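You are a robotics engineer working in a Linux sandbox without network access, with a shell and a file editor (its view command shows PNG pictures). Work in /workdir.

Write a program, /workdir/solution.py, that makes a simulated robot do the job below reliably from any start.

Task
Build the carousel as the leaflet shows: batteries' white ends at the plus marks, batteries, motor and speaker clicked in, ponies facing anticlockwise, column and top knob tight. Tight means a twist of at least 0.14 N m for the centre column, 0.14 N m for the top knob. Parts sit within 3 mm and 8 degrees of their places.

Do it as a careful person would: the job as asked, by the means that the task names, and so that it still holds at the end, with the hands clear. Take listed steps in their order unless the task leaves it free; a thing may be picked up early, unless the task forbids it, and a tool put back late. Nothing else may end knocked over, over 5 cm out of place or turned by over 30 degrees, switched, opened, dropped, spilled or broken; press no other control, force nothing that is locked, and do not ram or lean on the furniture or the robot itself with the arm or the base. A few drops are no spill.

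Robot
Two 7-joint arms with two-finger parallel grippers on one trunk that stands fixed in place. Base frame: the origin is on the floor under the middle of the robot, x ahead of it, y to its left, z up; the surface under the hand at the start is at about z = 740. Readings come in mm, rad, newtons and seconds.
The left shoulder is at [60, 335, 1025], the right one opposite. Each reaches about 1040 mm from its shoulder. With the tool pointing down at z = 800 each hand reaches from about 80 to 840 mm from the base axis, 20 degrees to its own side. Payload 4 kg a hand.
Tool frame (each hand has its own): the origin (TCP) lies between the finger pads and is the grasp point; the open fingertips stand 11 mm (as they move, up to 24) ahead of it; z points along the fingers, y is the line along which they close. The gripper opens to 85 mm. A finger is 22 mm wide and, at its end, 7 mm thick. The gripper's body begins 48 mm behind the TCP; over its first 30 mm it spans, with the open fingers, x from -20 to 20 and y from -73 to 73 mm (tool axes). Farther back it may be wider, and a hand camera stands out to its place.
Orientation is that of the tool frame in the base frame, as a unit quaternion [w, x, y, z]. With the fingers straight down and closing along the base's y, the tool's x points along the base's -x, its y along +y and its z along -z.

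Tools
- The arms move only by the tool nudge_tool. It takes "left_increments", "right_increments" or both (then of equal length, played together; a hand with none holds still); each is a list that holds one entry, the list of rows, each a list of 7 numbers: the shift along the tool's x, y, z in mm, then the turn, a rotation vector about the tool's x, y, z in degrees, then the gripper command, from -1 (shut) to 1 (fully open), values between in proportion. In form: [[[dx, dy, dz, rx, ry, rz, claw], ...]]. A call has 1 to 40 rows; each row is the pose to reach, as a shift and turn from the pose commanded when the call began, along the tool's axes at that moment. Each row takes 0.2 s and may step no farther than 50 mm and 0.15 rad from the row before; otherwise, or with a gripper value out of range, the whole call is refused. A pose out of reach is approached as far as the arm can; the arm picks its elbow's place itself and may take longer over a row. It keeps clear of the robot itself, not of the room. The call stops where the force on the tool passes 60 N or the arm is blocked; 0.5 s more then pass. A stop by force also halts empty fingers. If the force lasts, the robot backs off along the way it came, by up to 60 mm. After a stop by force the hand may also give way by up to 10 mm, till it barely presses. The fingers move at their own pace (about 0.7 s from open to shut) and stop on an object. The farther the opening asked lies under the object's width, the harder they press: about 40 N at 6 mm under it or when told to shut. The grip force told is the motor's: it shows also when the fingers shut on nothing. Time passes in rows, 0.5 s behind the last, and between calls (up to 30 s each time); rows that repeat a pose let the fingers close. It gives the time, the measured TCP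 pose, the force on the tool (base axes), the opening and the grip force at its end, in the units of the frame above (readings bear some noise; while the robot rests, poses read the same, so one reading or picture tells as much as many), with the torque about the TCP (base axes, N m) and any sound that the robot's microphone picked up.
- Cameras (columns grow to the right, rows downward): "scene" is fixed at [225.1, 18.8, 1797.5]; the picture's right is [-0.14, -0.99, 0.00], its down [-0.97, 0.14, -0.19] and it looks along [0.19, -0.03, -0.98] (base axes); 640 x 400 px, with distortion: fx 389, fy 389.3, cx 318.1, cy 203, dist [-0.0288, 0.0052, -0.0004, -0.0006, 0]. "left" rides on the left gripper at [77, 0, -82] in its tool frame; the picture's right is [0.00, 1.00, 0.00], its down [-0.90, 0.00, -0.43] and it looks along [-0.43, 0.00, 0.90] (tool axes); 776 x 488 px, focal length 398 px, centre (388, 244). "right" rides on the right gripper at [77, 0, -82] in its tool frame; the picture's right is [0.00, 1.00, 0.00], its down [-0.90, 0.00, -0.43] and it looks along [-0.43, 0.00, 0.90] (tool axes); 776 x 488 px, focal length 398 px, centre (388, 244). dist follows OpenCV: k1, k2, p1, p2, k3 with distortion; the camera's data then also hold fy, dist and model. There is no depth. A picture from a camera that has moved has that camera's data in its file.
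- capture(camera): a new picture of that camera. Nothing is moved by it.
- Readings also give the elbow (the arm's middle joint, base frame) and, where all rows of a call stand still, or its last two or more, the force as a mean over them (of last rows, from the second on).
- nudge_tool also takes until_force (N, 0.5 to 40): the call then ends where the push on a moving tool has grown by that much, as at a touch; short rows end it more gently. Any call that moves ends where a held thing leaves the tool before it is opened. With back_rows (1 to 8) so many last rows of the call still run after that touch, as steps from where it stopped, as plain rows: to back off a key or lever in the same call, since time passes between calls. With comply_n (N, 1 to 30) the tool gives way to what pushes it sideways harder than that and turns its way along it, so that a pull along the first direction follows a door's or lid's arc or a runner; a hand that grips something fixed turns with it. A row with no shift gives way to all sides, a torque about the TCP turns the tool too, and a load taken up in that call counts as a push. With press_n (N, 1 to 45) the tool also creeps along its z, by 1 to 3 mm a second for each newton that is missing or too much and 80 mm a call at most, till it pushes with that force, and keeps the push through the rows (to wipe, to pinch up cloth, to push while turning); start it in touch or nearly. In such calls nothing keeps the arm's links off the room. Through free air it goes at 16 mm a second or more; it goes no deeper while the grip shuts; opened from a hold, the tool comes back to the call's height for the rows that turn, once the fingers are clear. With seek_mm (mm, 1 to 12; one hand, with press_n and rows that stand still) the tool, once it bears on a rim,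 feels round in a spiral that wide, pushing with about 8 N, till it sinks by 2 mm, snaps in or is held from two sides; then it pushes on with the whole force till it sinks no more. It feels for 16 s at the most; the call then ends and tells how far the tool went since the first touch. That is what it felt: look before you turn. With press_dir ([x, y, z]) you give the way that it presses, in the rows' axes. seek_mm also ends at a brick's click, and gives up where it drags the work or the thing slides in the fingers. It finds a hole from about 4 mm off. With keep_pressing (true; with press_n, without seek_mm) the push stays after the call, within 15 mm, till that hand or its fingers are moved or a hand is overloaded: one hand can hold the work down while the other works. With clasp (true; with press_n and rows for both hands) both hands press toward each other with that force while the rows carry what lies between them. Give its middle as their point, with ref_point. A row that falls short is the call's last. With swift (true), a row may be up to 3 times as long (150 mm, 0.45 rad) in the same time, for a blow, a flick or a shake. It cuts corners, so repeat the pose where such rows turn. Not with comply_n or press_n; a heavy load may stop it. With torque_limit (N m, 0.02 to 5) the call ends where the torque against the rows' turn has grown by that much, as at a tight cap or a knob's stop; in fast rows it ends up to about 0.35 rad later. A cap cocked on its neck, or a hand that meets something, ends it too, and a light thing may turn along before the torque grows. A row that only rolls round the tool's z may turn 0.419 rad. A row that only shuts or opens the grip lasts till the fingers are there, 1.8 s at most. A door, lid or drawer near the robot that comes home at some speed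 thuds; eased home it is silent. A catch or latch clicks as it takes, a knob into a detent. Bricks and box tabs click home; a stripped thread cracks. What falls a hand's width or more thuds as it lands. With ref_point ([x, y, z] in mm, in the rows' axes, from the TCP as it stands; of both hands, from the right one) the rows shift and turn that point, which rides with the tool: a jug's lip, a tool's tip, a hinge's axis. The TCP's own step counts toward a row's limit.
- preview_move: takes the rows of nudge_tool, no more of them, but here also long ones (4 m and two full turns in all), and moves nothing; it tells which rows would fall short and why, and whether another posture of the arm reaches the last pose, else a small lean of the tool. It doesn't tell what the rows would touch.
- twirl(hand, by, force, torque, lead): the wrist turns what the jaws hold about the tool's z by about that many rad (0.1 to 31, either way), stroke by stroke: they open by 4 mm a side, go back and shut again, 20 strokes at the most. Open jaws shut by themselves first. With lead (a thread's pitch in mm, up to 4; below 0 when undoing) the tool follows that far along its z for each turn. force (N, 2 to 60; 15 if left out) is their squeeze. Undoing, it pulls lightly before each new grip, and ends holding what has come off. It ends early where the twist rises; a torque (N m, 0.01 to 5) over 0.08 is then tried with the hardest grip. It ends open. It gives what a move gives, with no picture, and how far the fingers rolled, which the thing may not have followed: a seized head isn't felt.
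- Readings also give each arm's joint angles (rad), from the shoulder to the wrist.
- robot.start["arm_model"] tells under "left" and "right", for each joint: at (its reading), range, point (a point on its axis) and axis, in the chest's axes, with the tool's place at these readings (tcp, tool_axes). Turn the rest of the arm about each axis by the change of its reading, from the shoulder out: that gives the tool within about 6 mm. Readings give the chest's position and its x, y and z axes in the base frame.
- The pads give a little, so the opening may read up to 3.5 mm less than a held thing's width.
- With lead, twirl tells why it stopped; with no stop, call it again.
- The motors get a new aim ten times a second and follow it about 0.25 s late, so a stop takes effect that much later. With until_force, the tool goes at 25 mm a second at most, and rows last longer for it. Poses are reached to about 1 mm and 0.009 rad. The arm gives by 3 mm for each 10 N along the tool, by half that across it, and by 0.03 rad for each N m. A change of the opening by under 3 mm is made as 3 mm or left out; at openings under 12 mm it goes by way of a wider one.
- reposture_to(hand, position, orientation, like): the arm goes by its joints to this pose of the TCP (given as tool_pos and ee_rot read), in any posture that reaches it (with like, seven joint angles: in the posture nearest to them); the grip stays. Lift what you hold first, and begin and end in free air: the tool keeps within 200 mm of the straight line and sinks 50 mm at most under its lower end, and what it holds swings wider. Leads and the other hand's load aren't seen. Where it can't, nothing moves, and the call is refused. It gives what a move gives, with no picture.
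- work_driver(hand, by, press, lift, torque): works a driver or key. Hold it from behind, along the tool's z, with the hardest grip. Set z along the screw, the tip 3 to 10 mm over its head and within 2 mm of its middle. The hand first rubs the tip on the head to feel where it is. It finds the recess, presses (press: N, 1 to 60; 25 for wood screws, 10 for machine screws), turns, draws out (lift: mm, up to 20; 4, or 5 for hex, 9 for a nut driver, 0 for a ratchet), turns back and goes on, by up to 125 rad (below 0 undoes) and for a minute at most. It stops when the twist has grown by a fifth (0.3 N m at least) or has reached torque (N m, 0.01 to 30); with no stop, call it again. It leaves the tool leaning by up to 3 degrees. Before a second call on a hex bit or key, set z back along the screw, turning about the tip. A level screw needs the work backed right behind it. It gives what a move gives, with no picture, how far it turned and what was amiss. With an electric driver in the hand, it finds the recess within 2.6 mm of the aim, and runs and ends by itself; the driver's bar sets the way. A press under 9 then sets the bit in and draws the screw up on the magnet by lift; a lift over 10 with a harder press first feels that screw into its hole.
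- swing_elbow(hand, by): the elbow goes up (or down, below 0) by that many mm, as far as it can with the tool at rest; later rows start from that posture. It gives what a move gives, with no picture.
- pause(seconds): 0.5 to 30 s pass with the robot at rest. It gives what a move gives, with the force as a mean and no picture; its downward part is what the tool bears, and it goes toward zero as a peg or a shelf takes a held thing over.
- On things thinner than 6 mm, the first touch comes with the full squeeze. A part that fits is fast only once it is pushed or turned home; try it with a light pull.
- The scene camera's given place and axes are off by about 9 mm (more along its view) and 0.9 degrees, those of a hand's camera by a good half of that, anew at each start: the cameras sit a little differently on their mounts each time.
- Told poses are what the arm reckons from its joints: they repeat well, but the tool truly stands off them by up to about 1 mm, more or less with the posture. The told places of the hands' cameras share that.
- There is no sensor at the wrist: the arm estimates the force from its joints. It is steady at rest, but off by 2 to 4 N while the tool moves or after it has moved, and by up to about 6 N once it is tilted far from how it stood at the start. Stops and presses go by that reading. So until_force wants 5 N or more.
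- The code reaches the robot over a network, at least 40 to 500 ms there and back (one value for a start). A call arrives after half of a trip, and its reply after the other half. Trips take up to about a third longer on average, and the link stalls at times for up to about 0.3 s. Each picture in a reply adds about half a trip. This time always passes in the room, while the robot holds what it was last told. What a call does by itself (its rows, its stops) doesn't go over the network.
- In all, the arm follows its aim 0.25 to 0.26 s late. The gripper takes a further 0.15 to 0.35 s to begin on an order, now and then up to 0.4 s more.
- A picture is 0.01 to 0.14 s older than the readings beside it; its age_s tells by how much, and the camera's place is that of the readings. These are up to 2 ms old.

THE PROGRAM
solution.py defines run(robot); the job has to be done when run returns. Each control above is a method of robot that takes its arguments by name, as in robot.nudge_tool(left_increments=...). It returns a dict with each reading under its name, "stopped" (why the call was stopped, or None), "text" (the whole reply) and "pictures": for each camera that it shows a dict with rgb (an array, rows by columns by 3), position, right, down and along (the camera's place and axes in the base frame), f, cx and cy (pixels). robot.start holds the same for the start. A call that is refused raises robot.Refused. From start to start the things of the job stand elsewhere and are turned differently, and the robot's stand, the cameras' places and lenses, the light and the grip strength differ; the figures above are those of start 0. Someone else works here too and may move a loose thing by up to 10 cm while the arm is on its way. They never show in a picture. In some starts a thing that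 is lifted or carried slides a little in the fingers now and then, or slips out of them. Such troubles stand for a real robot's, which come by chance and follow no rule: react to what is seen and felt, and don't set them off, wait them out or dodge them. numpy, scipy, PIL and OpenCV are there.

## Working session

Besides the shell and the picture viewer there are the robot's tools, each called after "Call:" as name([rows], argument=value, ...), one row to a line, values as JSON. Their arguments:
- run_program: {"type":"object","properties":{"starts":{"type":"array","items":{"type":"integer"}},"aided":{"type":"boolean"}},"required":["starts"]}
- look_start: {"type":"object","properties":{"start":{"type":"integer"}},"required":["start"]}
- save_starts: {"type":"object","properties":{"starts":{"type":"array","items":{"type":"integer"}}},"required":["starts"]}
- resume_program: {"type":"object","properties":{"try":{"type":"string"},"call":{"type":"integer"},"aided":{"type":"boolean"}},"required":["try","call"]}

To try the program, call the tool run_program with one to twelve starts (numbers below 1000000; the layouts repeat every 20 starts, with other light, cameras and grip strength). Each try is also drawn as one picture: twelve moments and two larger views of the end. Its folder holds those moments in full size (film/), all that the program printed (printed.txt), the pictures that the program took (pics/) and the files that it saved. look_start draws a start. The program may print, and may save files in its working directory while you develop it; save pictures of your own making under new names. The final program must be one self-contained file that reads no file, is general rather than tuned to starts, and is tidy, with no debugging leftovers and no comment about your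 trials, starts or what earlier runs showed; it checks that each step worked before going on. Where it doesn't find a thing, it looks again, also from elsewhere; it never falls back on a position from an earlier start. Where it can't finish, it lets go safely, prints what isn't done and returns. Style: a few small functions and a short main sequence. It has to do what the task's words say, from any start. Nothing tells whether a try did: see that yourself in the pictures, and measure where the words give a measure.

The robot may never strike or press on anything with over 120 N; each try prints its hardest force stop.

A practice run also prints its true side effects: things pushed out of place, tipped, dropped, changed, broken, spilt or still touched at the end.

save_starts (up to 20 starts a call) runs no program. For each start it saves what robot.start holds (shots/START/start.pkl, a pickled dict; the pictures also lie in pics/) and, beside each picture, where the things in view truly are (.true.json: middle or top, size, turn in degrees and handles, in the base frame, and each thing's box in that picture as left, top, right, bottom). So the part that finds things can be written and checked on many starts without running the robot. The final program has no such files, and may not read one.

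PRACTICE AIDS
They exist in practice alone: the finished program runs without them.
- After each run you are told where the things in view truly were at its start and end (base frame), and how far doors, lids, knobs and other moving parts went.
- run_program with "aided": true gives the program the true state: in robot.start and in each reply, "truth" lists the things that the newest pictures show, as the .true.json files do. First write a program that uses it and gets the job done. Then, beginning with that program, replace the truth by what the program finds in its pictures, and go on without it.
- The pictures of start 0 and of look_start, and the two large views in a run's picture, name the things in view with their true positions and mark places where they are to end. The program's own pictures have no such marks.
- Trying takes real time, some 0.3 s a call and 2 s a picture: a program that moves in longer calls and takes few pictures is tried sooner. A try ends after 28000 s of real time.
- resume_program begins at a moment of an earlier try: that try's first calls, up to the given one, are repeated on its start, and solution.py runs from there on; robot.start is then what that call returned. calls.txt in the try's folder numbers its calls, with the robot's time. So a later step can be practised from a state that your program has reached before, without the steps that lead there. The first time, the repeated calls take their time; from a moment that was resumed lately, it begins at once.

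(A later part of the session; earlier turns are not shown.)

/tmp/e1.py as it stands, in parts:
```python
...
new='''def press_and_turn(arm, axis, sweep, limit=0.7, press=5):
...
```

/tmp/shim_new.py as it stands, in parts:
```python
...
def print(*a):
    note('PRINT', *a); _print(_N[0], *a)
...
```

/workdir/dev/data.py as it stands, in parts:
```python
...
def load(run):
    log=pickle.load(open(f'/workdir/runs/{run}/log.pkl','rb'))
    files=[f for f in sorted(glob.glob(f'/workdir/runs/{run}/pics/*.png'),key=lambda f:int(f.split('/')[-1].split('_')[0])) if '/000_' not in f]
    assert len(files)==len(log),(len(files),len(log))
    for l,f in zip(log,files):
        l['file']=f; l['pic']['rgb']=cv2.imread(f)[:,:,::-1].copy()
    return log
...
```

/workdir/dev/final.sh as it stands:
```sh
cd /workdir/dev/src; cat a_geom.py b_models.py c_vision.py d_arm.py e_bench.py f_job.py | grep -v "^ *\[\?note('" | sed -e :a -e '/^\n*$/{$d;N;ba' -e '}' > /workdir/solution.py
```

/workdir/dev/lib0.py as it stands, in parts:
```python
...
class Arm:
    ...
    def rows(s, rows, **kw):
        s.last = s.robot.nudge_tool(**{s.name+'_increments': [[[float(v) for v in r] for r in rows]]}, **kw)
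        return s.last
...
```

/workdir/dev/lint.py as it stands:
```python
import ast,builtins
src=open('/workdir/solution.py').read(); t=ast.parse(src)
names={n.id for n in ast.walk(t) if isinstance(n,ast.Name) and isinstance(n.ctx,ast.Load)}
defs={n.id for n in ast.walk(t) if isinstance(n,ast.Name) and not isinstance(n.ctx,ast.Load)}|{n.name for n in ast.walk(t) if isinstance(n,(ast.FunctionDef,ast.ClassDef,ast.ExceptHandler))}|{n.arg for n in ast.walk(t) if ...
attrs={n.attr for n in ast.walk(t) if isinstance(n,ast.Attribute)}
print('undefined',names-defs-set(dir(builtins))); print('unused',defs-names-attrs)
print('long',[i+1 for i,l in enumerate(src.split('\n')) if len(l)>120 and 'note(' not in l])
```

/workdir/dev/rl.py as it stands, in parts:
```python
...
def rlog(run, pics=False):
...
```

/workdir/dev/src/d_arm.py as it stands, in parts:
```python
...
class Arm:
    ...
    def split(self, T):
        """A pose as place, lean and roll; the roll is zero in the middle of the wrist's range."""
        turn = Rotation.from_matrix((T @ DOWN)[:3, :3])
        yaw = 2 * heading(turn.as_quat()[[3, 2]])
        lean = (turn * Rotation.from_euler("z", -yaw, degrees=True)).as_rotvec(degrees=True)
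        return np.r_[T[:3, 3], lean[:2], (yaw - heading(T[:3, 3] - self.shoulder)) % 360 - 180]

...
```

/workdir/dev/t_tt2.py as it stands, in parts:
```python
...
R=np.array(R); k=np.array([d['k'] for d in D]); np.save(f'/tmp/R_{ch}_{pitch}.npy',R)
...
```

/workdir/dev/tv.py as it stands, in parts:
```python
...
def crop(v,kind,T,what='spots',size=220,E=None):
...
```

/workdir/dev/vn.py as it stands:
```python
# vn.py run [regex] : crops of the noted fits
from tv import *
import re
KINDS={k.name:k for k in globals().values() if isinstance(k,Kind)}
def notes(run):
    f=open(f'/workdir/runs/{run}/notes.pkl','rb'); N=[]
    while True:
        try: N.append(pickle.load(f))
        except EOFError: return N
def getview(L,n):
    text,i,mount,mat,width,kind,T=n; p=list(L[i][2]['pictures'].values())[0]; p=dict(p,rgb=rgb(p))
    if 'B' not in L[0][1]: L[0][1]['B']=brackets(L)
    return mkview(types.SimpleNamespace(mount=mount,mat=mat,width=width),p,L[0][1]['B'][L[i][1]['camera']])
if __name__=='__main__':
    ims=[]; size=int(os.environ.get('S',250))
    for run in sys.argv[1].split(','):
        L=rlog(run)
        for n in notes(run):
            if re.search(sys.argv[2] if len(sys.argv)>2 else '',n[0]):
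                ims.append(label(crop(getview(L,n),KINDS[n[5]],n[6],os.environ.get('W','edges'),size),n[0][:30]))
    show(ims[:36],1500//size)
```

```bash
cd /workdir/dev; python - <<'E'
from vn import *
L=rlog('060_start201')
np.set_printoptions(precision=1,suppress=True,linewidth=220)
for k in [181,182,183,184,185,186,295,296,298]:
    n,a,r=L[k][:3]
    print(k,r['t'],r['right_contact_force'],r['right_moment'],r['right_ee_rot'],r['right_elbow'],r['right_joint angles'])
    if k in (182,183,296): print(np.array(a['right_increments'][0])); print(r['text'][:600])
    print([(t['name'],t['centre'],t['tilt']) for t in r['truth'] if t['name'] in('pony','turntable')])
for k in [297,304]:
    print([(t['name'],t['centre'],t['tilt']) for t in L[k][2]['truth'] if t['name'] in('pony','turntable')])
s=rlog('059_start201')[0][2]
print(s['chest position'],s['arm_model']['right'])
E
```

```text
181 1358.7 [0.3, -1.8, -1.0] [0.3, 0.14, -0.25] [0.0, 0.978, 0.207, 0.002] [300.8, -237.0, 1357.0] [0.391, 0.668, -0.501, 1.674, 0.394, 0.897, -0.634]
[('turntable', [626.0, 19.0, 778.0], 0), ('pony', [579.0, 45.0, 816.0], 0), ('pony', [422.0, -20.0, 804.0], 0), ('pony', [673.0, -6.0, 816.0], 0), ('pony', [672.0, 48.0, 816.0], 0), ('pony', [624.0, 73.0, 816.0], 0), ('pony', [580.0, -9.0, 816.0], 0)]
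182 1365.0 [2.5, 0.1, 22.4] [0.89, 0.15, -0.06] [-0.02, 0.966, -0.259, 0.008] [402.0, -179.9, 1218.1] [0.429, 1.098, -0.229, 0.473, 0.187, 1.541, -1.056]
[[  5.   16.7   0.    0.   -0.    4.3  -1. ]
 [ 11.   33.1   0.1   0.   -0.    8.6  -1. ]
 [ 18.   49.   -1.5   0.   -0.   12.9  -1. ]
 [ 26.1  64.4  -1.5   0.   -0.1  17.1  -1. ]
 [ 35.5  79.1  -1.4   0.   -0.1  21.2  -1. ]
 [ 46.6  92.5  -1.4  -0.   -0.1  25.1  -1. ]
 [ 59.2 104.6  -1.3  -0.   -0.1  28.8  -1. ]
 [ 73.3 114.7  -1.2  -0.   -0.1  32.3  -1. ]
 [ 88.9 122.4  -1.2  -0.   -0.1  35.4  -1. ]
 [105.6 127.5  -1.1  -0.   -0.1  38.3  -1. ]
 [122.8 129.9  -5.2  -0.   -0.1  40.8  -1. ]
 [127.2 129.9 -21.6  -0.   -0.1  41.4  -1. ]
 [131.7 129.9 -38.1  -0.   -0.1  41.9  -1. ]
 [136.1 129.9 -54.5  -0.   -0.2  42.5  -1. ]
 [140.5 129.9 -70.9  -0.   -0.2  43.1  -1. ]
 [149.2 128.8 -79.9  -0.   -0.2  44.1  -1. ]
 [157.8 127.7 -88.9  -0.   -0.2  45.2  -1. ]
 [174.8 123.7 -92.8  -0.   -0.2  47.1  -1. ]
 [191.2 117.9 -92.8  -0.   -0.2  48.9  -1. ]
 [207.1 110.8 -92.7  -0.   -0.2  50.6  -1. ]
 [222.3 102.2 -92.6  -0.1  -0.2  52.1  -1. ]
 [235.2  91.  -92.6   1.    1.5  53.5  -1. ]
 [235.2  91.  -92.6   1.    1.5  53.5  -1. ]
 [235.2  91.  -78.9   0.7   1.1  53.5  -1. ]
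 [235.1  90.9 -65.1   0.5   0.7  53.5  -1. ]
 [235.   90.9 -51.4   0.2   0.2  53.5  -1. ]
 [235.   90.9 -37.6  -0.1  -0.2  53.5  -1. ]
 [235.   90.9 -37.6  -0.1  -0.2  53.5  -1. ]]
t: 1365.0
left_tool_pos: [368.7, 560.4, 1030.3]
left_ee_rot: [0.002, 0.951, 0.309, -0.003]
left_contact_force: [-0.9, 0.3, 0.0]
left_moment: [-0.2, 0.0, -0.02]
left_grip_width: 80.0
left_grasp_force: 0.1
left_joint angles: [-0.391, 0.211, 0.316, 1.679, -0.07, 1.269, 0.093]
left_elbow: [140.7, 369.8, 1436.0]
right_tool_pos: [677.2, -3.7, 913.2]
right_ee_rot: [-0.02, 0.966, -0.259, 0.008]
right_contact_force: [2.5, 0.1, 22.4]
right_moment: [0.89, 0.15, -0.06]
right_grip_width: 5.2
right_grasp_force: 21.8
right_joint angles: [0.429, 1.098, -0.229, 0.473, 0.187, 1.541, -1.056]
right_elbow: [402.0,
[('turntable', [626.0, 19.0, 778.0], 0), ('pony', [579.0, 45.0, 816.0], 0), ('pony', [678.0, -2.0, 873.0], 9), ('pony', [678.0, 4.0, 815.0], 18), ('pony', [672.0, 48.0, 816.0], 0), ('pony', [625.0, 73.0, 816.0], 0), ('pony', [580.0, -9.0, 816.0], 0)]
183 1366.2 [1.1, -1.2, 10.1] [0.63, 0.15, -0.19] [-0.011, 0.966, -0.26, 0.003] [403.9, -176.0, 1212.9] [0.436, 1.112, -0.223, 0.438, 0.188, 1.581, -1.054]
[[  0.1  -0.6 -13.   -0.   -0.   -0.   -1. ]]
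t: 1366.2
left_tool_pos: [369.0, 560.3, 1030.3]
left_ee_rot: [0.002, 0.951, 0.309, -0.003]
left_contact_force: [-0.8, 0.1, 0.2]
left_moment: [-0.17, 0.02, -0.02]
left_grip_width: 80.0
left_grasp_force: 0.0
left_joint angles: [-0.391, 0.211, 0.316, 1.679, -0.07, 1.269, 0.093]
left_elbow: [140.7, 369.8, 1436.0]
right_tool_pos: [674.5, -5.6, 914.2]
right_ee_rot: [-0.011, 0.966, -0.26, 0.003]
right_contact_force: [1.1, -1.2, 10.1]
right_moment: [0.63, 0.15, -0.19]
right_grip_width: 5.2
right_grasp_force: 21.8
right_joint angles: [0.436, 1.112, -0.223, 0.438, 0.188, 1.581, -1.054]
right_elbow: [403
[('turntable', [626.0, 19.0, 778.0], 0), ('pony', [579.0, 45.0, 816.0], 0), ('pony', [674.0, -4.0, 874.0], 9), ('pony', [676.0, 3.0, 815.0], 15), ('pony', [672.0, 48.0, 816.0], 0), ('pony', [624.0, 73.0, 816.0], 0), ('pony', [580.0, -9.0, 816.0], 0)]
184 1367.8 [-0.4, -2.4, 0.8] [0.28, 0.1, -0.12] [-0.011, 0.966, -0.259, 0.003] [402.9, -176.1, 1212.9] [0.436, 1.11, -0.222, 0.442, 0.187, 1.581, -1.054]
[('turntable', [626.0, 19.0, 778.0], 0), ('pony', [579.0, 45.0, 816.0], 0), ('pony', [677.0, 0.0, 875.0], 8), ('pony', [676.0, 4.0, 816.0], 16), ('pony', [672.0, 48.0, 816.0], 0), ('pony', [624.0, 73.0, 816.0], 0), ('pony', [580.0, -9.0, 816.0], 0)]
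185 1368.9 [0.8, -1.2, 0.9] [0.23, 0.3, -0.07] [-0.01, 0.967, -0.256, 0.008] [400.1, -175.0, 1218.9] [0.443, 1.094, -0.216, 0.407, 0.19, 1.623, -1.047]
[('turntable', [626.0, 19.0, 778.0], 0), ('pony', [579.0, 45.0, 816.0], 0), ('pony', [677.0, -1.0, 896.0], 8), ('pony', [675.0, 1.0, 818.0], 11), ('pony', [672.0, 48.0, 816.0], 0), ('pony', [624.0, 73.0, 816.0], 0), ('pony', [580.0, -9.0, 816.0], 0)]
186 1369.8 [1.6, -0.3, 1.2] [0.01, 0.41, -0.04] [-0.014, 0.966, -0.256, 0.013] [395.9, -177.0, 1226.1] [0.443, 1.075, -0.216, 0.414, 0.19, 1.623, -1.047]
[('turntable', [626.0, 19.0, 778.0], 0), ('pony', [579.0, 45.0, 816.0], 0), ('pony', [677.0, -1.0, 906.0], 7), ('pony', [673.0, -3.0, 816.0], 5), ('pony', [672.0, 48.0, 816.0], 0), ('pony', [624.0, 73.0, 816.0], 0), ('pony', [580.0, -9.0, 816.0], 0)]
295 1667.5 [-1.8, -0.8, 1.9] [-0.08, -0.23, -0.3] [-0.155, 0.586, 0.782, 0.144] [414.0, -254.0, 1238.9] [0.229, 1.042, -0.316, 0.367, -0.148, 1.667, 1.454]
[('turntable', [626.0, 19.0, 778.0], 0), ('pony', [579.0, 45.0, 816.0], 0), ('pony', [661.0, 18.0, 786.0], 92), ('pony', [680.0, -7.0, 964.0], 5), ('pony', [675.0, 50.0, 816.0], 5), ('pony', [625.0, 73.0, 816.0], 0), ('pony', [580.0, -9.0, 816.0], 0)]
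296 1670.7 [-1.3, -0.2, 3.4] [-0.12, -0.17, -0.12] [-0.147, 0.53, 0.83, 0.095] [435.9, -227.9, 1183.0] [0.279, 1.189, -0.291, 0.396, -0.082, 1.585, 1.613]
[[  5.5   1.3   2.3  -0.9  -1.4  -5.3  -1. ]
 [ 10.7   2.6   4.8  -1.1  -3.1 -10.4  -1. ]
 [ 10.7   2.6   4.8  -1.1  -3.1 -10.4  -1. ]
 [  5.2   2.   17.   -0.3  -3.2 -10.1  -1. ]
 [ -0.3   1.4  29.3   0.4  -3.3  -9.8  -1. ]
 [ -5.9   0.8  41.5   1.2  -3.4  -9.5  -1. ]
 [-11.4   0.2  53.8   2.   -3.5  -9.2  -1. ]
 [-16.9  -0.4  66.    2.7  -3.6  -8.9  -1. ]
 [-22.5  -0.9  78.3   3.5  -3.8  -8.6  -1. ]
 [-28.   -1.5  90.5   4.3  -3.9  -8.3  -1. ]
 [-33.5  -2.1 102.7   5.   -4.   -7.9  -1. ]
 [-39.1  -2.7 115.    5.8  -4.1  -7.6  -1. ]
 [-39.1  -2.7 115.    5.8  -4.1  -7.6  -1. ]]
t: 1670.7
left_tool_pos: [368.7, 559.7, 1029.1]
left_ee_rot: [0.002, 0.95, 0.311, 0.001]
left_contact_force: [-2.7, -1.3, -1.0]
left_moment: [0.13, -0.36, -0.04]
left_grip_width: 80.0
left_grasp_force: 0.0
left_joint angles: [-0.272, 0.211, 0.464, 1.695, -0.103, 1.26, 0.124]
left_elbow: [146.0, 360.0, 1435.9]
right_tool_pos: [680.4, -5.7, 895.0]
right_ee_rot: [-0.147, 0.53, 0.83, 0.095]
right_contact_force: [-1.3, -0.2, 3.4]
right_moment: [-0.12, -0.17, -0.12]
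right_grip_width: 4.8
right_grasp_force: 21.3
right_joint angles: [0.279, 1.189, -0.291, 0.396, -0.082, 1.585, 1.613]
right_elbow: [435
[('turntable', [626.0, 19.0, 778.0], 0), ('pony', [579.0, 45.0, 816.0], 0), ('pony', [661.0, 18.0, 786.0], 92), ('pony', [678.0, 1.0, 844.0], 1), ('pony', [675.0, 50.0, 816.0], 5), ('pony', [625.0, 73.0, 816.0], 0), ('pony', [580.0, -9.0, 816.0], 0)]
298 1672.7 [-0.5, -2.0, 1.8] [0.21, -0.06, -0.16] [-0.137, 0.621, 0.764, 0.111] [414.9, -246.0, 1234.1] [0.246, 1.052, -0.232, 0.742, -0.154, 1.307, 1.456]
[('turntable', [626.0, 19.0, 778.0], 0), ('pony', [579.0, 45.0, 816.0], 0), ('pony', [660.0, 30.0, 785.0], 99), ('pony', [674.0, -6.0, 829.0], 1), ('pony', [718.0, 96.0, 747.0], 91), ('pony', [625.0, 73.0, 816.0], 0), ('pony', [580.0, -9.0, 816.0], 0)]
[('turntable', [626.0, 19.0, 778.0], 0), ('pony', [579.0, 45.0, 816.0], 0), ('pony', [661.0, 18.0, 786.0], 92), ('pony', [677.0, 1.0, 843.0], 1), ('pony', [675.0, 50.0, 816.0], 5), ('pony', [625.0, 73.0, 816.0], 0), ('pony', [580.0, -9.0, 816.0], 0)]
[('turntable', [626.0, 19.0, 778.0], 0), ('pony', [579.0, 45.0, 816.0], 0), ('pony', [660.0, 30.0, 785.0], 99), ('pony', [674.0, -6.0, 816.0], 0), ('pony', [718.0, 96.0, 746.0], 90), ('pony', [625.0, 73.0, 816.0], 0), ('pony', [580.0, -9.0, 816.0], 0)]
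[0.1, 0.0, 1025.0] {'at': [-0.1295, 0.31852, -0.77911, 1.45735, 0.2248, 1.45665, 2.49477], 'range': [[-3.05433, 3.05433], [-2.19911, 2.19911], [-3.05433, 3.05433], [0.03491, 2.53073], [-3.05433, 3.05433], [-2.04204, 2.04204], [-3.05433, 3.05433]], 'point': [[60.0, -330.0, -128.4], [59.3, -335.3, 0.0], [123.8, -350.2, 199.8], [185.5, -353.6, 401.0], [346.8, -223.3, 378.6], [430.5, -159.5, 366.6], [430.5, -159.6, 199.1]], 'axis': [[0.0, 0.0, 1.0], [0.1292, 0.9916, 0.0], [-0.3106, 0.0405, -0.9497], [-0.5698, 0.7917, 0.2201], [-0.7911, -0.601, 0.114], [-0.6051, 0.7961, -0.0014], [-0.0008, 0.0012, 1.0]], 'slides': [False, False, False, False, False, False, False], 'tcp': [430.6, -159.7, 57.1], 'tool_axes': [[-1.0, -0.0031, -0.0008], [-0.0031, 1.0, -0.0012], [0.0008, -0.0012, -1.0]]}
```

```bash
cd /workdir/dev; grep "plan pony" ../runs/059_start201/notes.txt | head -8 | cut -c1-150; sh final.sh && python lint.py; cp -r src src_061
```

```text
 238 plan pony left 4.23 True 5 [ 476.  191.  837.    0.   -0. -110.] [672.  -5. 866.   0.   0.  16.]
 256 plan pony left 3.12 True 5 [441. 326. 837.  -0.   0.  50.] [ 673.   48.  866.    0.   -0. -110.]
 274 plan pony left 0.20 True 5 [478. 272. 837.  -0.   0.  40.] [625.  74. 866.   0.   0. -65.]
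 291 plan pony left 0.03 True 5 [401. 298. 837.  -0.   0.  41.] [578.  46. 866.   0.   0.  -0.]
 308 plan pony left 0.21 True 5 [520. 216. 837.  -0.   0.  47.] [579.  -8. 866.  -0.   0.  64.]
 325 plan pony left 3.00 True 5 [438. 244. 837.  -0.   0.  32.] [626. -35. 866.  -0.   0. 109.]
 347 plan pony left 91.02 False 0.00 [ 543.  -38.  767.    0.   -0. -112.] [ 508.   23.  767.    0.   -0. -115.]
 374 plan pony left 111.05 False 0.00 [ 544.  -38.  767.    0.   -0. -112.] [ 509.   22.  767.    0.   -0. -115.]
undefined set()
unused {'__init__', 'run', '_'}
long []
```

Call:
run_program(starts=[221,226,227,228,229,230])

```text
start 221: the program ran to its end; ended at 943 s after 445 calls; force stops 0; side effects: none; picture: runs/061_start221/film.png
truly, at the start (base frame, mm): carousel base middle [625.0, 18.0, 768.0], turned -85.0 degrees; crown gear middle [476.0, 26.0, 748.0], turned -24.0 degrees; turntable middle [667.0, 215.0, 748.0], turned 76.0 degrees; pony middle [403.0, 296.0, 787.0], turned -54.0 degrees; pony middle [441.0, 243.0, 787.0], turned -54.0 degrees; pony middle [480.0, 189.0, 787.0], turned -54.0 degrees; pony middle [443.0, 325.0, 787.0], turned -54.0 degrees; pony middle [482.0, 272.0, 787.0], turned -54.0 degrees; pony middle [521.0, 219.0, 787.0], turned -54.0 degrees; striped canopy middle [650.0, -197.0, 760.0], turned -99.0 degrees; collar middle [490.0, -68.0, 744.0], turned 60.0 degrees; battery middle [481.0, -344.0, 747.0], turned 27.0 degrees; battery middle [504.0, -262.0, 747.0], turned -17.0 degrees; carousel motor middle [482.0, 94.0, 747.0], turned -47.0 degrees; speaker middle [429.0, 94.0, 746.0], turned 80.0 degrees; centre column middle [668.0, -349.0, 801.0], turned -56.0 degrees
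truly, at the end (base frame, mm): carousel base middle [631.0, 19.0, 768.0], turned -94.0 degrees; turntable middle [630.0, 19.0, 778.0], turned 26.0 degrees; striped canopy middle [631.0, 19.0, 872.0], turned -95.0 degrees; collar middle [630.0, 19.0, 896.0], turned 57.0 degrees; centre column middle [631.0, 19.0, 847.0], turned -54.0 degrees; top knob middle [631.0, 19.0, 915.0], turned 33.0 degrees; green plug middle [577.0, 580.0, 747.0], turned -90.0 degrees; bridge plate middle [547.0, -645.0, 746.0], turned -93.0 degrees; winch case middle [647.0, -640.0, 763.0], turned -88.0 degrees; pony stand middle [461.0, 257.0, 747.0], turned -54.0 degrees
The centre column is tight, at a twist of 0.37 N m.
The top knob is tight, at a twist of 0.28 N m.
The carousel is built.

start 226: the program ran to its end; ended at 1169 s after 483 calls; force stops 0; side effects: none; picture: runs/061_start226/film.png
truly, at the start (base frame, mm): carousel base middle [681.0, 76.0, 768.0], turned 80.0 degrees; crown gear middle [651.0, -342.0, 748.0], turned -159.0 degrees; turntable middle [692.0, 397.0, 748.0], turned -91.0 degrees; pony middle [501.0, 386.0, 787.0], turned -112.0 degrees; pony middle [476.0, 325.0, 787.0], turned -112.0 degrees; pony middle [451.0, 264.0, 787.0], turned -112.0 degrees; pony middle [547.0, 367.0, 787.0], turned -112.0 degrees; pony middle [522.0, 306.0, 787.0], turned -112.0 degrees; pony middle [497.0, 245.0, 787.0], turned -112.0 degrees; striped canopy middle [650.0, -116.0, 760.0], turned -92.0 degrees; collar middle [819.0, -197.0, 744.0], turned -30.0 degrees; battery middle [508.0, -292.0, 747.0], turned 8.0 degrees; battery middle [490.0, 80.0, 747.0], turned 35.0 degrees; carousel motor middle [477.0, 164.0, 747.0], turned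 -113.0 degrees; speaker middle [621.0, 272.0, 746.0], turned 167.0 degrees; centre column middle [639.0, -281.0, 801.0], turned -91.0 degrees
truly, at the end (base frame, mm): carousel base middle [656.0, 99.0, 768.0], turned 74.0 degrees; turntable middle [656.0, 99.0, 778.0], turned -166.0 degrees; pony middle [604.0, 85.0, 816.0], turned -76.0 degrees; striped canopy middle [655.0, 99.0, 872.0], turned -109.0 degrees; collar middle [656.0, 99.0, 896.0], turned -23.0 degrees; top knob middle [656.0, 99.0, 915.0], turned -13.0 degrees; bridge plate middle [597.0, -545.0, 746.0], turned -93.0 degrees; green plug middle [627.0, 680.0, 747.0], turned -90.0 degrees; pony stand middle [499.0, 315.0, 747.0], turned -113.0 degrees; winch case middle [697.0, -540.0, 763.0], turned -88.0 degrees
The centre column is tight, at a twist of 0.27 N m.
The top knob is tight, at a twist of 0.18 N m.
The carousel is built.

start 227: the program ran to its end; ended at 931 s after 415 calls; force stops 0; side effects: none; picture: runs/061_start227/film.png
truly, at the start (base frame, mm): carousel base middle [552.0, 90.0, 768.0], turned -90.0 degrees; crown gear middle [404.0, -225.0, 748.0], turned 62.0 degrees; turntable middle [663.0, 325.0, 748.0], turned -110.0 degrees; pony middle [408.0, 395.0, 787.0], turned -96.0 degrees; pony middle [401.0, 330.0, 787.0], turned -96.0 degrees; pony middle [393.0, 264.0, 787.0], turned -96.0 degrees; pony middle [458.0, 390.0, 787.0], turned -96.0 degrees; pony middle [450.0, 324.0, 787.0], turned -96.0 degrees; pony middle [443.0, 259.0, 787.0], turned -96.0 degrees; striped canopy middle [594.0, -85.0, 760.0], turned -91.0 degrees; collar middle [354.0, -120.0, 744.0], turned 147.0 degrees; battery middle [659.0, 35.0, 747.0],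 turned 179.0 degrees; battery middle [350.0, 166.0, 747.0], turned 103.0 degrees; carousel motor middle [399.0, 41.0, 747.0], turned 98.0 degrees; speaker middle [362.0, 117.0, 746.0], turned -51.0 degrees; centre column middle [535.0, -265.0, 801.0], turned -63.0 degrees
truly, at the end (base frame, mm): carousel base middle [555.0, 89.0, 768.0], turned -93.0 degrees; turntable middle [554.0, 88.0, 778.0], turned -153.0 degrees; striped canopy middle [554.0, 89.0, 872.0], turned -94.0 degrees; collar middle [554.0, 88.0, 896.0], turned 154.0 degrees; centre column middle [555.0, 89.0, 847.0], turned -62.0 degrees; top knob middle [555.0, 89.0, 915.0], turned -94.0 degrees; bridge plate middle [497.0, -545.0, 746.0], turned -93.0 degrees; green plug middle [527.0, 680.0, 747.0], turned -90.0 degrees; winch case middle [597.0, -540.0, 763.0], turned -88.0 degrees; pony stand middle [425.0, 327.0, 747.0], turned -96.0 degrees
The centre column is tight, at a twist of 0.22 N m.
The top knob is tight, at a twist of 0.29 N m.
The carousel is built.

start 228: the program ran to its end; ended at 1100 s after 464 calls; force stops 0; side effects: none; picture: runs/061_start228/film.png
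truly, at the start (base frame, mm): carousel base middle [640.0, 12.0, 768.0], turned 8.0 degrees; crown gear middle [492.0, -449.0, 748.0], turned -144.0 degrees; turntable middle [592.0, 210.0, 748.0], turned 86.0 degrees; pony middle [401.0, 262.0, 787.0], turned -91.0 degrees; pony middle [400.0, 196.0, 787.0], turned -91.0 degrees; pony middle [398.0, 130.0, 787.0], turned -91.0 degrees; pony middle [451.0, 260.0, 787.0], turned -91.0 degrees; pony middle [450.0, 194.0, 787.0], turned -91.0 degrees; pony middle [448.0, 128.0, 787.0], turned -91.0 degrees; striped canopy middle [616.0, -225.0, 760.0], turned -81.0 degrees; collar middle [498.0, -282.0, 744.0], turned 75.0 degrees; battery middle [391.0, -362.0, 747.0], turned -156.0 degrees; battery middle [366.0, -273.0, 747.0], turned 134.0 degrees; carousel motor middle [410.0, -95.0, 747.0], turned 51.0 degrees; speaker middle [407.0, -18.0, 746.0], turned 51.0 degrees; centre column middle [608.0, -407.0, 801.0], turned -94.0 degrees
truly, at the end (base frame, mm): carousel base middle [640.0, 12.0, 768.0], turned 8.0 degrees; turntable middle [641.0, 12.0, 778.0], turned 127.0 degrees; pony middle [608.0, 55.0, 816.0], turned -142.0 degrees; pony middle [694.0, 19.0, 816.0], turned 98.0 degrees; pony middle [674.0, -31.0, 816.0], turned 38.0 degrees; pony middle [661.0, 62.0, 816.0], turned 158.0 degrees; pony middle [587.0, 4.0, 816.0], turned -84.0 degrees; pony middle [620.0, -38.0, 816.0], turned -23.0 degrees; striped canopy middle [640.0, 12.0, 872.0], turned -55.0 degrees; centre column middle [640.0, 12.0, 847.0], turned -94.0 degrees; top knob middle [640.0, 12.0, 915.0], turned 59.0 degrees; green plug middle [527.0, 530.0, 747.0], turned -90.0 degrees; bridge plate middle [497.0, -695.0, 746.0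], turned -93.0 degrees; winch case middle [597.0, -690.0, 763.0], turned -88.0 degrees
The centre column is tight, at a twist of 0.38 N m.
The top knob is tight, at a twist of 0.23 N m.
The carousel is built.

start 229: the program ran to its end; ended at 1440 s after 523 calls; force stops 0; side effects: none; picture: runs/061_start229/film.png
truly, at the start (base frame, mm): carousel base middle [645.0, 156.0, 768.0], turned -84.0 degrees; crown gear middle [411.0, -84.0, 748.0], turned -130.0 degrees; turntable middle [680.0, 360.0, 748.0], turned 12.0 degrees; pony middle [411.0, 415.0, 787.0], turned -96.0 degrees; pony middle [405.0, 349.0, 787.0], turned -96.0 degrees; pony middle [398.0, 284.0, 787.0], turned -96.0 degrees; pony middle [461.0, 410.0, 787.0], turned -96.0 degrees; pony middle [455.0, 345.0, 787.0], turned -96.0 degrees; pony middle [448.0, 279.0, 787.0], turned -96.0 degrees; striped canopy middle [656.0, -68.0, 760.0], turned 79.0 degrees; collar middle [525.0, 85.0, 744.0], turned -58.0 degrees; battery middle [506.0, 146.0, 747.0], turned 149.0 degrees; battery middle [490.0, -199.0, 747.0], turned -25.0 degrees; carousel motor middle [399.0, 81.0, 747.0], turned 23.0 degrees; speaker middle [425.0, 193.0, 746.0], turned 82.0 degrees; centre column middle [589.0, -223.0, 801.0], turned -62.0 degrees
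truly, at the end (base frame, mm): carousel base middle [658.0, 150.0, 768.0], turned -111.0 degrees; turntable middle [658.0, 150.0, 778.0], turned -52.0 degrees; pony middle [605.0, 142.0, 816.0], turned -82.0 degrees; striped canopy middle [658.0, 150.0, 872.0], turned 66.0 degrees; collar middle [658.0, 150.0, 896.0], turned -21.0 degrees; top knob middle [658.0, 150.0, 915.0], turned 121.0 degrees; bridge plate middle [547.0, -495.0, 746.0], turned -93.0 degrees; pony stand middle [429.0, 347.0, 747.0], turned -96.0 degrees; green plug middle [577.0, 730.0, 747.0], turned -90.0 degrees; winch case middle [647.0, -490.0, 763.0], turned -88.0 degrees
The centre column is tight, at a twist of 0.40 N m.
Trouble: the pony slipped out of the fingers.
The top knob is tight, at a twist of 0.22 N m.
The carousel is built.

start 230: the program ran to its end; ended at 1108 s after 486 calls; force stops 0; side effects: none; picture: runs/061_start230/film.png
truly, at the start (base frame, mm): carousel base middle [622.0, 184.0, 768.0], turned -155.0 degrees; crown gear middle [357.0, -168.0, 748.0], turned 75.0 degrees; turntable middle [616.0, 415.0, 748.0], turned 89.0 degrees; pony middle [430.0, 462.0, 787.0], turned -103.0 degrees; pony middle [416.0, 397.0, 787.0], turned -103.0 degrees; pony middle [401.0, 333.0, 787.0], turned -103.0 degrees; pony middle [479.0, 450.0, 787.0], turned -103.0 degrees; pony middle [464.0, 386.0, 787.0], turned -103.0 degrees; pony middle [450.0, 322.0, 787.0], turned -103.0 degrees; striped canopy middle [560.0, -40.0, 760.0], turned 4.0 degrees; collar middle [501.0, -246.0, 744.0], turned -174.0 degrees; battery middle [365.0, 115.0, 747.0], turned -119.0 degrees; battery middle [550.0, -317.0, 747.0], turned 180.0 degrees; carousel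 motor middle [488.0, 110.0, 747.0], turned -2.0 degrees; speaker middle [420.0, 179.0, 746.0], turned -131.0 degrees; centre column middle [664.0, -171.0, 801.0], turned -69.0 degrees
truly, at the end (base frame, mm): carousel base middle [625.0, 182.0, 768.0], turned -157.0 degrees; turntable middle [625.0, 182.0, 778.0], turned 82.0 degrees; striped canopy middle [624.0, 183.0, 872.0], turned 14.0 degrees; collar middle [625.0, 182.0, 896.0], turned -146.0 degrees; top knob middle [625.0, 182.0, 915.0], turned 67.0 degrees; bridge plate middle [497.0, -495.0, 746.0], turned -93.0 degrees; pony stand middle [440.0, 392.0, 747.0], turned -103.0 degrees; winch case middle [597.0, -490.0, 763.0], turned -88.0 degrees
The centre column is tight, at a twist of 0.25 N m.
The top knob is tight, at a twist of 0.17 N m.
The carousel is built.
```

```bash
cd /workdir/runs; ls 061_start229 061_start229/film; ls 061_start229/pics | wc -l; cat ../dev/pm.py; cat ../dev/off.py; head -30 061_start229/calls.txt
```

```text
061_start229:
calls.txt
film
film.png
pics
printed.txt
solution.py

061_start229/film:
00_0s.png
01_41s.png
02_92s.png
03_147s.png
04_223s.png
05_319s.png
06_459s.png
07_656s.png
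08_915s.png
09_1090s.png
10_1277s.png
11_1440s.png
238
import sys,glob
from PIL import Image, ImageDraw
run=sys.argv[1]; a,b=int(sys.argv[2]),int(sys.argv[3]); st=int(sys.argv[4]) if len(sys.argv)>4 else 1
cols=int(sys.argv[5]) if len(sys.argv)>5 else 4
fs=[f for f in sorted(glob.glob(f'/workdir/runs/{run}/pics/*.png')) if a<=int(f.split('/')[-1].split('_')[0])<=b][::st]
w=1600//cols; h=w*488//776
W=Image.new('RGB',(w*cols,h*((len(fs)+cols-1)//cols)))
for k,f in enumerate(fs):
    i=Image.open(f).convert('RGB').resize((w,h),Image.LANCZOS); ImageDraw.Draw(i).text((3,3),f.split('/')[-1],fill=(255,255,0))
    W.paste(i,(w*(k%cols),h*(k//cols)))
W.save(sys.argv[6] if len(sys.argv)>6 else '/tmp/a.png')
import json,glob,sys
from rl import *
def note(*a,**k): pass
for _n in ('a_geom','b_models','c_vision','d_arm','e_bench','f_job'): exec(open(f'/workdir/dev/src/{_n}.py').read())
BR=frame(Rotation.from_matrix(np.array([[0,1,0],[-0.9038,0,-0.428],[-0.428,0,0.9038]]).T),(77,0,-82))
class FA:
    def __init__(s): s.brackets=[]; s.mount=np.eye(4); s.mat=None; s.width=80
def pic(run,n):
    f=glob.glob(f'/workdir/runs/{run}/pics/{n:03d}_*.png')[0]
    return dict(json.load(open(f[:-4]+'.json')),rgb=rgb({'file':f})), f.split('_')[-1][:-4]
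_A={}
def fview(run,n,width=80):
    p,side=pic(run,n)
    def mk(a,p):
        a.tool=frame(Rotation.from_matrix(np.array([p['right'],p['down'],p['along']]).T),p['position'])@inv(BR); return View(a,p)
    if (run,side) not in _A:
        a=_A[run,side]=FA()
        ns=[int(f.split('/')[-1].split('_')[0]) for f in sorted(glob.glob(f'/workdir/runs/{run}/pics/*_{side}.png'))][1:6]
        a.mat=mat_colour([mk(a,pic(run,k)[0]) for k in ns])
    a=_A[run,side]; a.width=width
    return mk(a,p)
1 7.5 s nudge_tool
2 14.1 s nudge_tool
3 14.6 s capture
4 17.4 s nudge_tool
5 17.8 s capture
6 21.0 s nudge_tool
7 21.5 s capture
8 24.3 s nudge_tool
9 24.7 s capture
10 27.1 s nudge_tool
11 27.6 s capture
12 31.9 s nudge_tool
13 34.4 s nudge_tool
14 34.9 s capture
15 37.7 s nudge_tool
16 38.1 s capture
17 41.3 s nudge_tool
18 41.8 s capture
19 44.5 s nudge_tool
20 45.0 s capture
21 47.4 s nudge_tool
22 47.8 s capture
23 62.1 s nudge_tool
24 62.6 s capture
25 66.8 s nudge_tool
26 67.2 s capture
27 71.5 s nudge_tool
28 71.9 s capture
29 76.2 s nudge_tool
30 76.6 s capture
```

View /workdir/runs/061_start229/film.png

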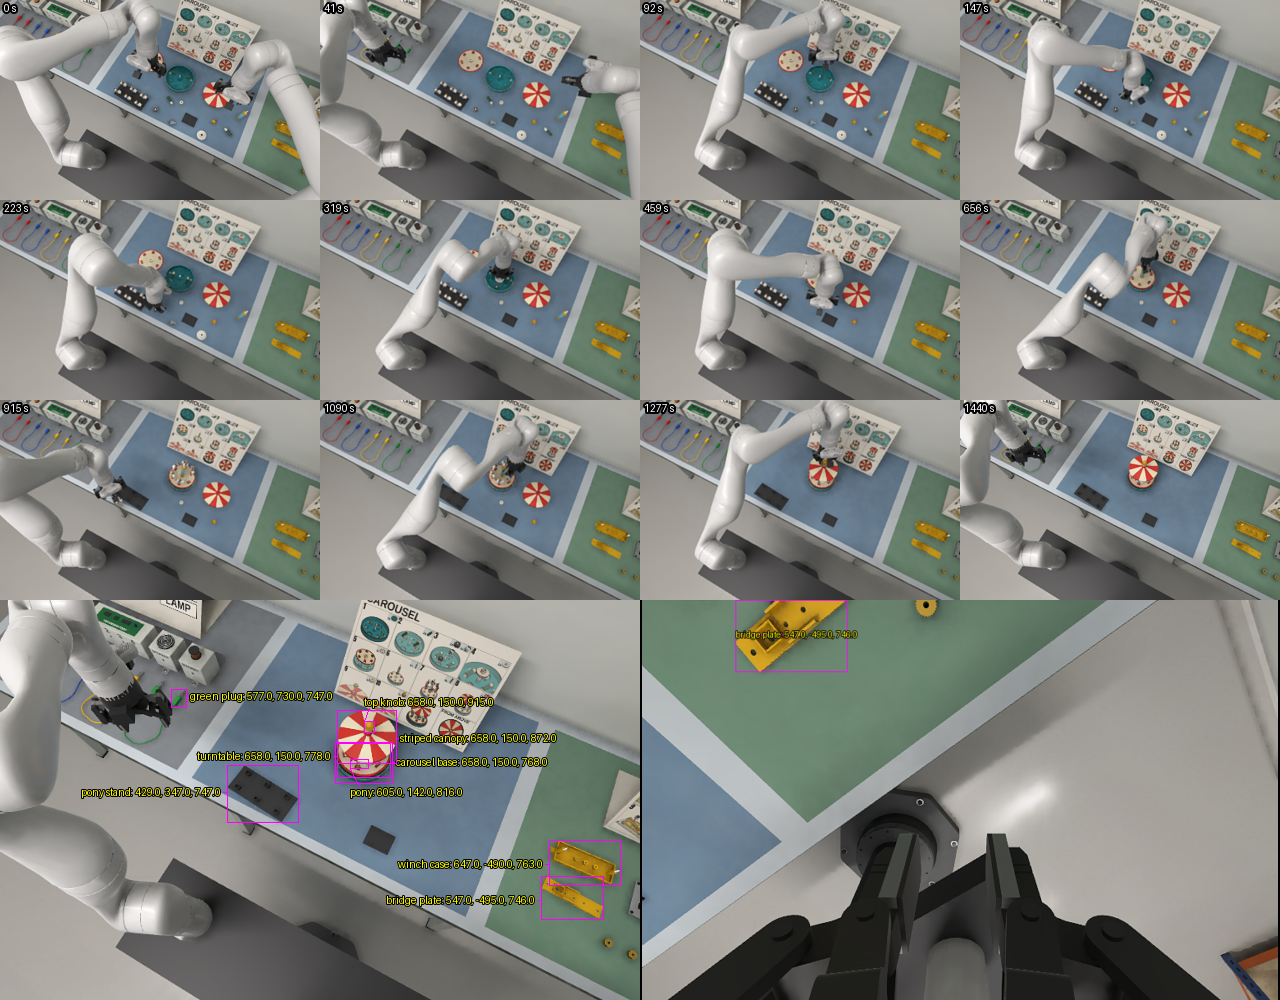

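```bash
cd /workdir/dev; cat > ver.py <<'E'
# ver.py run:x:y ... : last views of the open base, of the ponies before the canopy, and of the end
from off import *
from PIL import Image, ImageDraw
tiles=[]
for arg in sys.argv[1:]:
    run,x,y=arg.split(':'); c=np.array([float(x),float(y),765.]); rows=[]
    for f in sorted(glob.glob(f'/workdir/runs/{run}/pics/*.png'),key=lambda f:int(f.split('/')[-1].split('_')[0])):
        if 'scene' in f: continue
        p=json.load(open(f[:-4]+'.json')); R=np.array([p['right'],p['down'],p['along']]); d=R@(c-p['position'])
        if d[2]<50 or d[2]>420: continue
        u,v=p['f']*d[:2]/d[2]+(p['cx'],p['cy'])
        if not(250<u<530 and 90<v<330): continue
        im=cv2.imread(f); r=p['f']*75/d[2]; m=np.zeros(im.shape[:2],np.uint8); cv2.circle(m,(int(u),int(v)),int(r),1,-1)
        h=cv2.cvtColor(im,cv2.COLOR_BGR2HSV)[m>0].astype(int)
        teal=((abs(h[:,0]-91)<9)&(h[:,1]>150)).mean(); red=(((h[:,0]<8)|(h[:,0]>172))&(h[:,1]>120)).mean()
        rows.append((f,u,v,r,teal,red))
    a=[r for r in rows if r[4]>0.3][-1]; i=rows.index(a)
    late=[k for k,r in enumerate(rows) if r[5]<0.14 and r[4]<0.3]
    b=rows[late[-1]] if late else rows[-1]
    for f,u,v,r,*_ in (a,b,rows[-1]):
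        r=max(r*1.45,200*(f==rows[-1][0])); t=Image.open(f).convert('RGB').crop((u-r,v-r+20,u+r,v+r+20)).resize((330,330),Image.LANCZOS)
        ImageDraw.Draw(t).text((3,3),run[4:]+' '+f.split('/')[-1],fill=(255,255,0)); tiles.append(t)
n=len(tiles)//3; W=Image.new('RGB',(330*n,990))
for k,t in enumerate(tiles): W.paste(t,(330*(k//3),330*(k%3)))
W.save('/tmp/a.png')
E
python ver.py 061_start221:631:19 061_start226:656:99 061_start227:555:89 061_start228:640:12 061_start229:655:150 061_start230:625:182
```

```text
Traceback (most recent call last):
  File "/workdir/dev/ver.py", line 17, in <module>
    a=[r for r in rows if r[4]>0.3][-1]; i=rows.index(a)
      ~~~~~~~~~~~~~~~~~~~~~~~~~~~~~^^^^
IndexError: list index out of range
```

View /tmp/a.png

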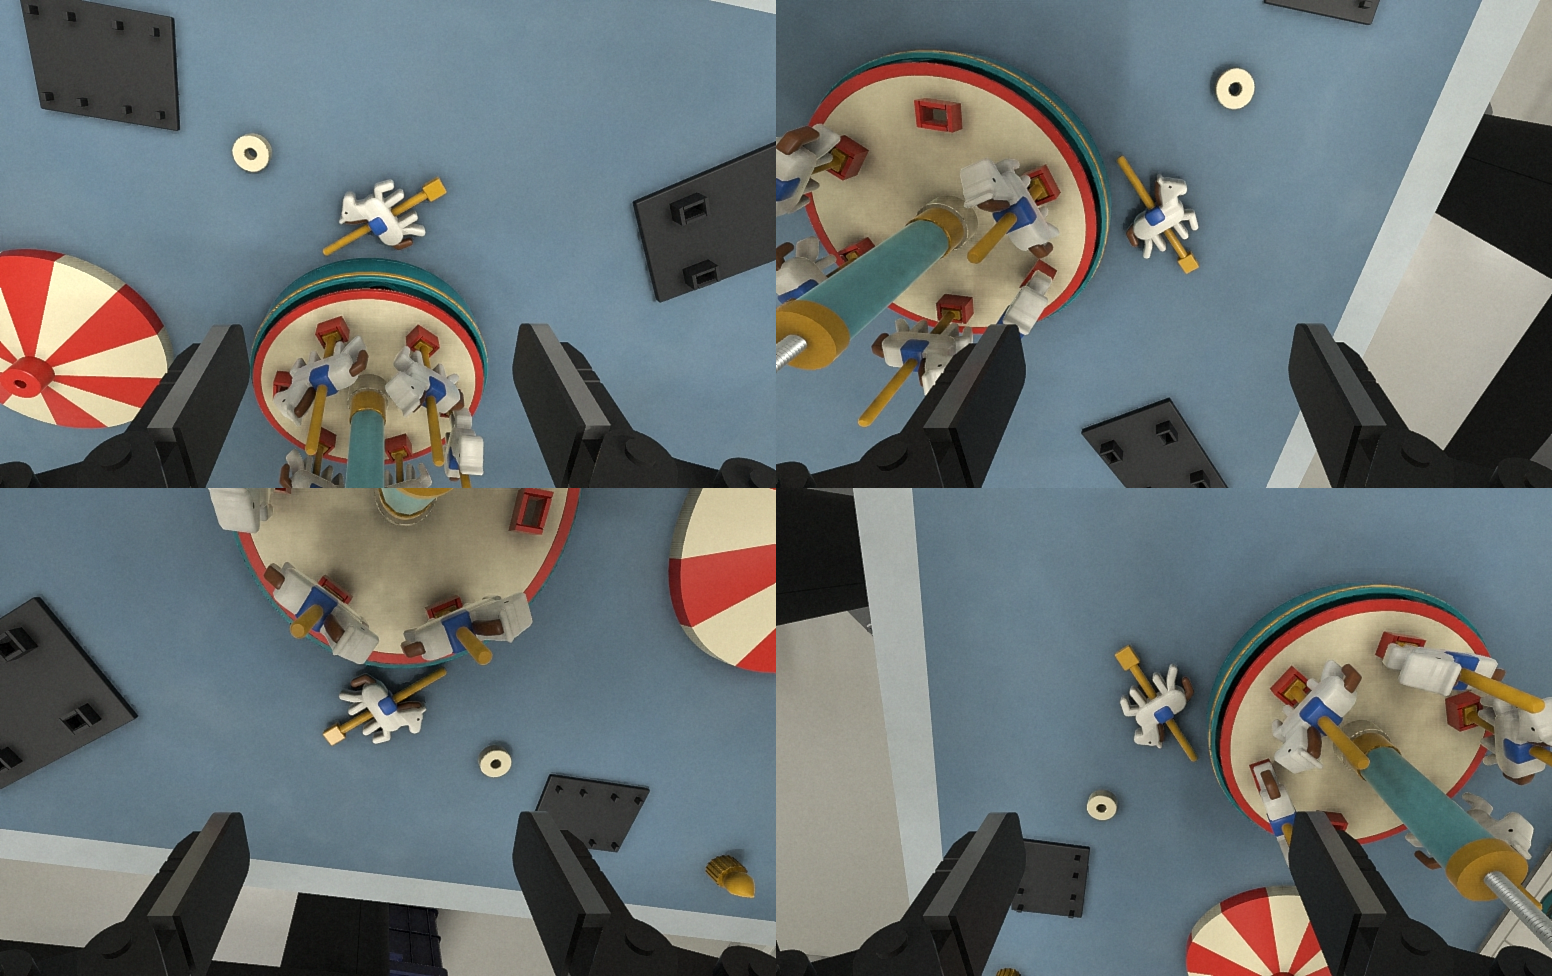

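```bash
cd /workdir/dev; sed -i 's/(abs(h\[:,0\]-91)<9)&(h\[:,1\]>150)/(abs(h[:,0]-90)<11)\&(h[:,1]>110)/; s/a=\[r for r in rows if r\[4\]>0.3\]\[-1\]/top=max(r[4] for r in rows); print(run,len(rows),top); a=[r for r in rows if r[4]>0.55*top][-1]/' ver.py; python ver.py 061_start221:631:19 061_start226:656:99 061_start227:555:89 061_start228:640:12 061_start229:655:150 061_start230:625:182 && cp /tmp/a.png /tmp/v1.png
```

```text
061_start221 53 0.6584523819475211
061_start226 54 0.5271694265041519
061_start227 53 0.9632553014459511
061_start228 54 0.8349185797520043
061_start229 59 0.8844813240684521
061_start230 56 0.9252392621018077
```

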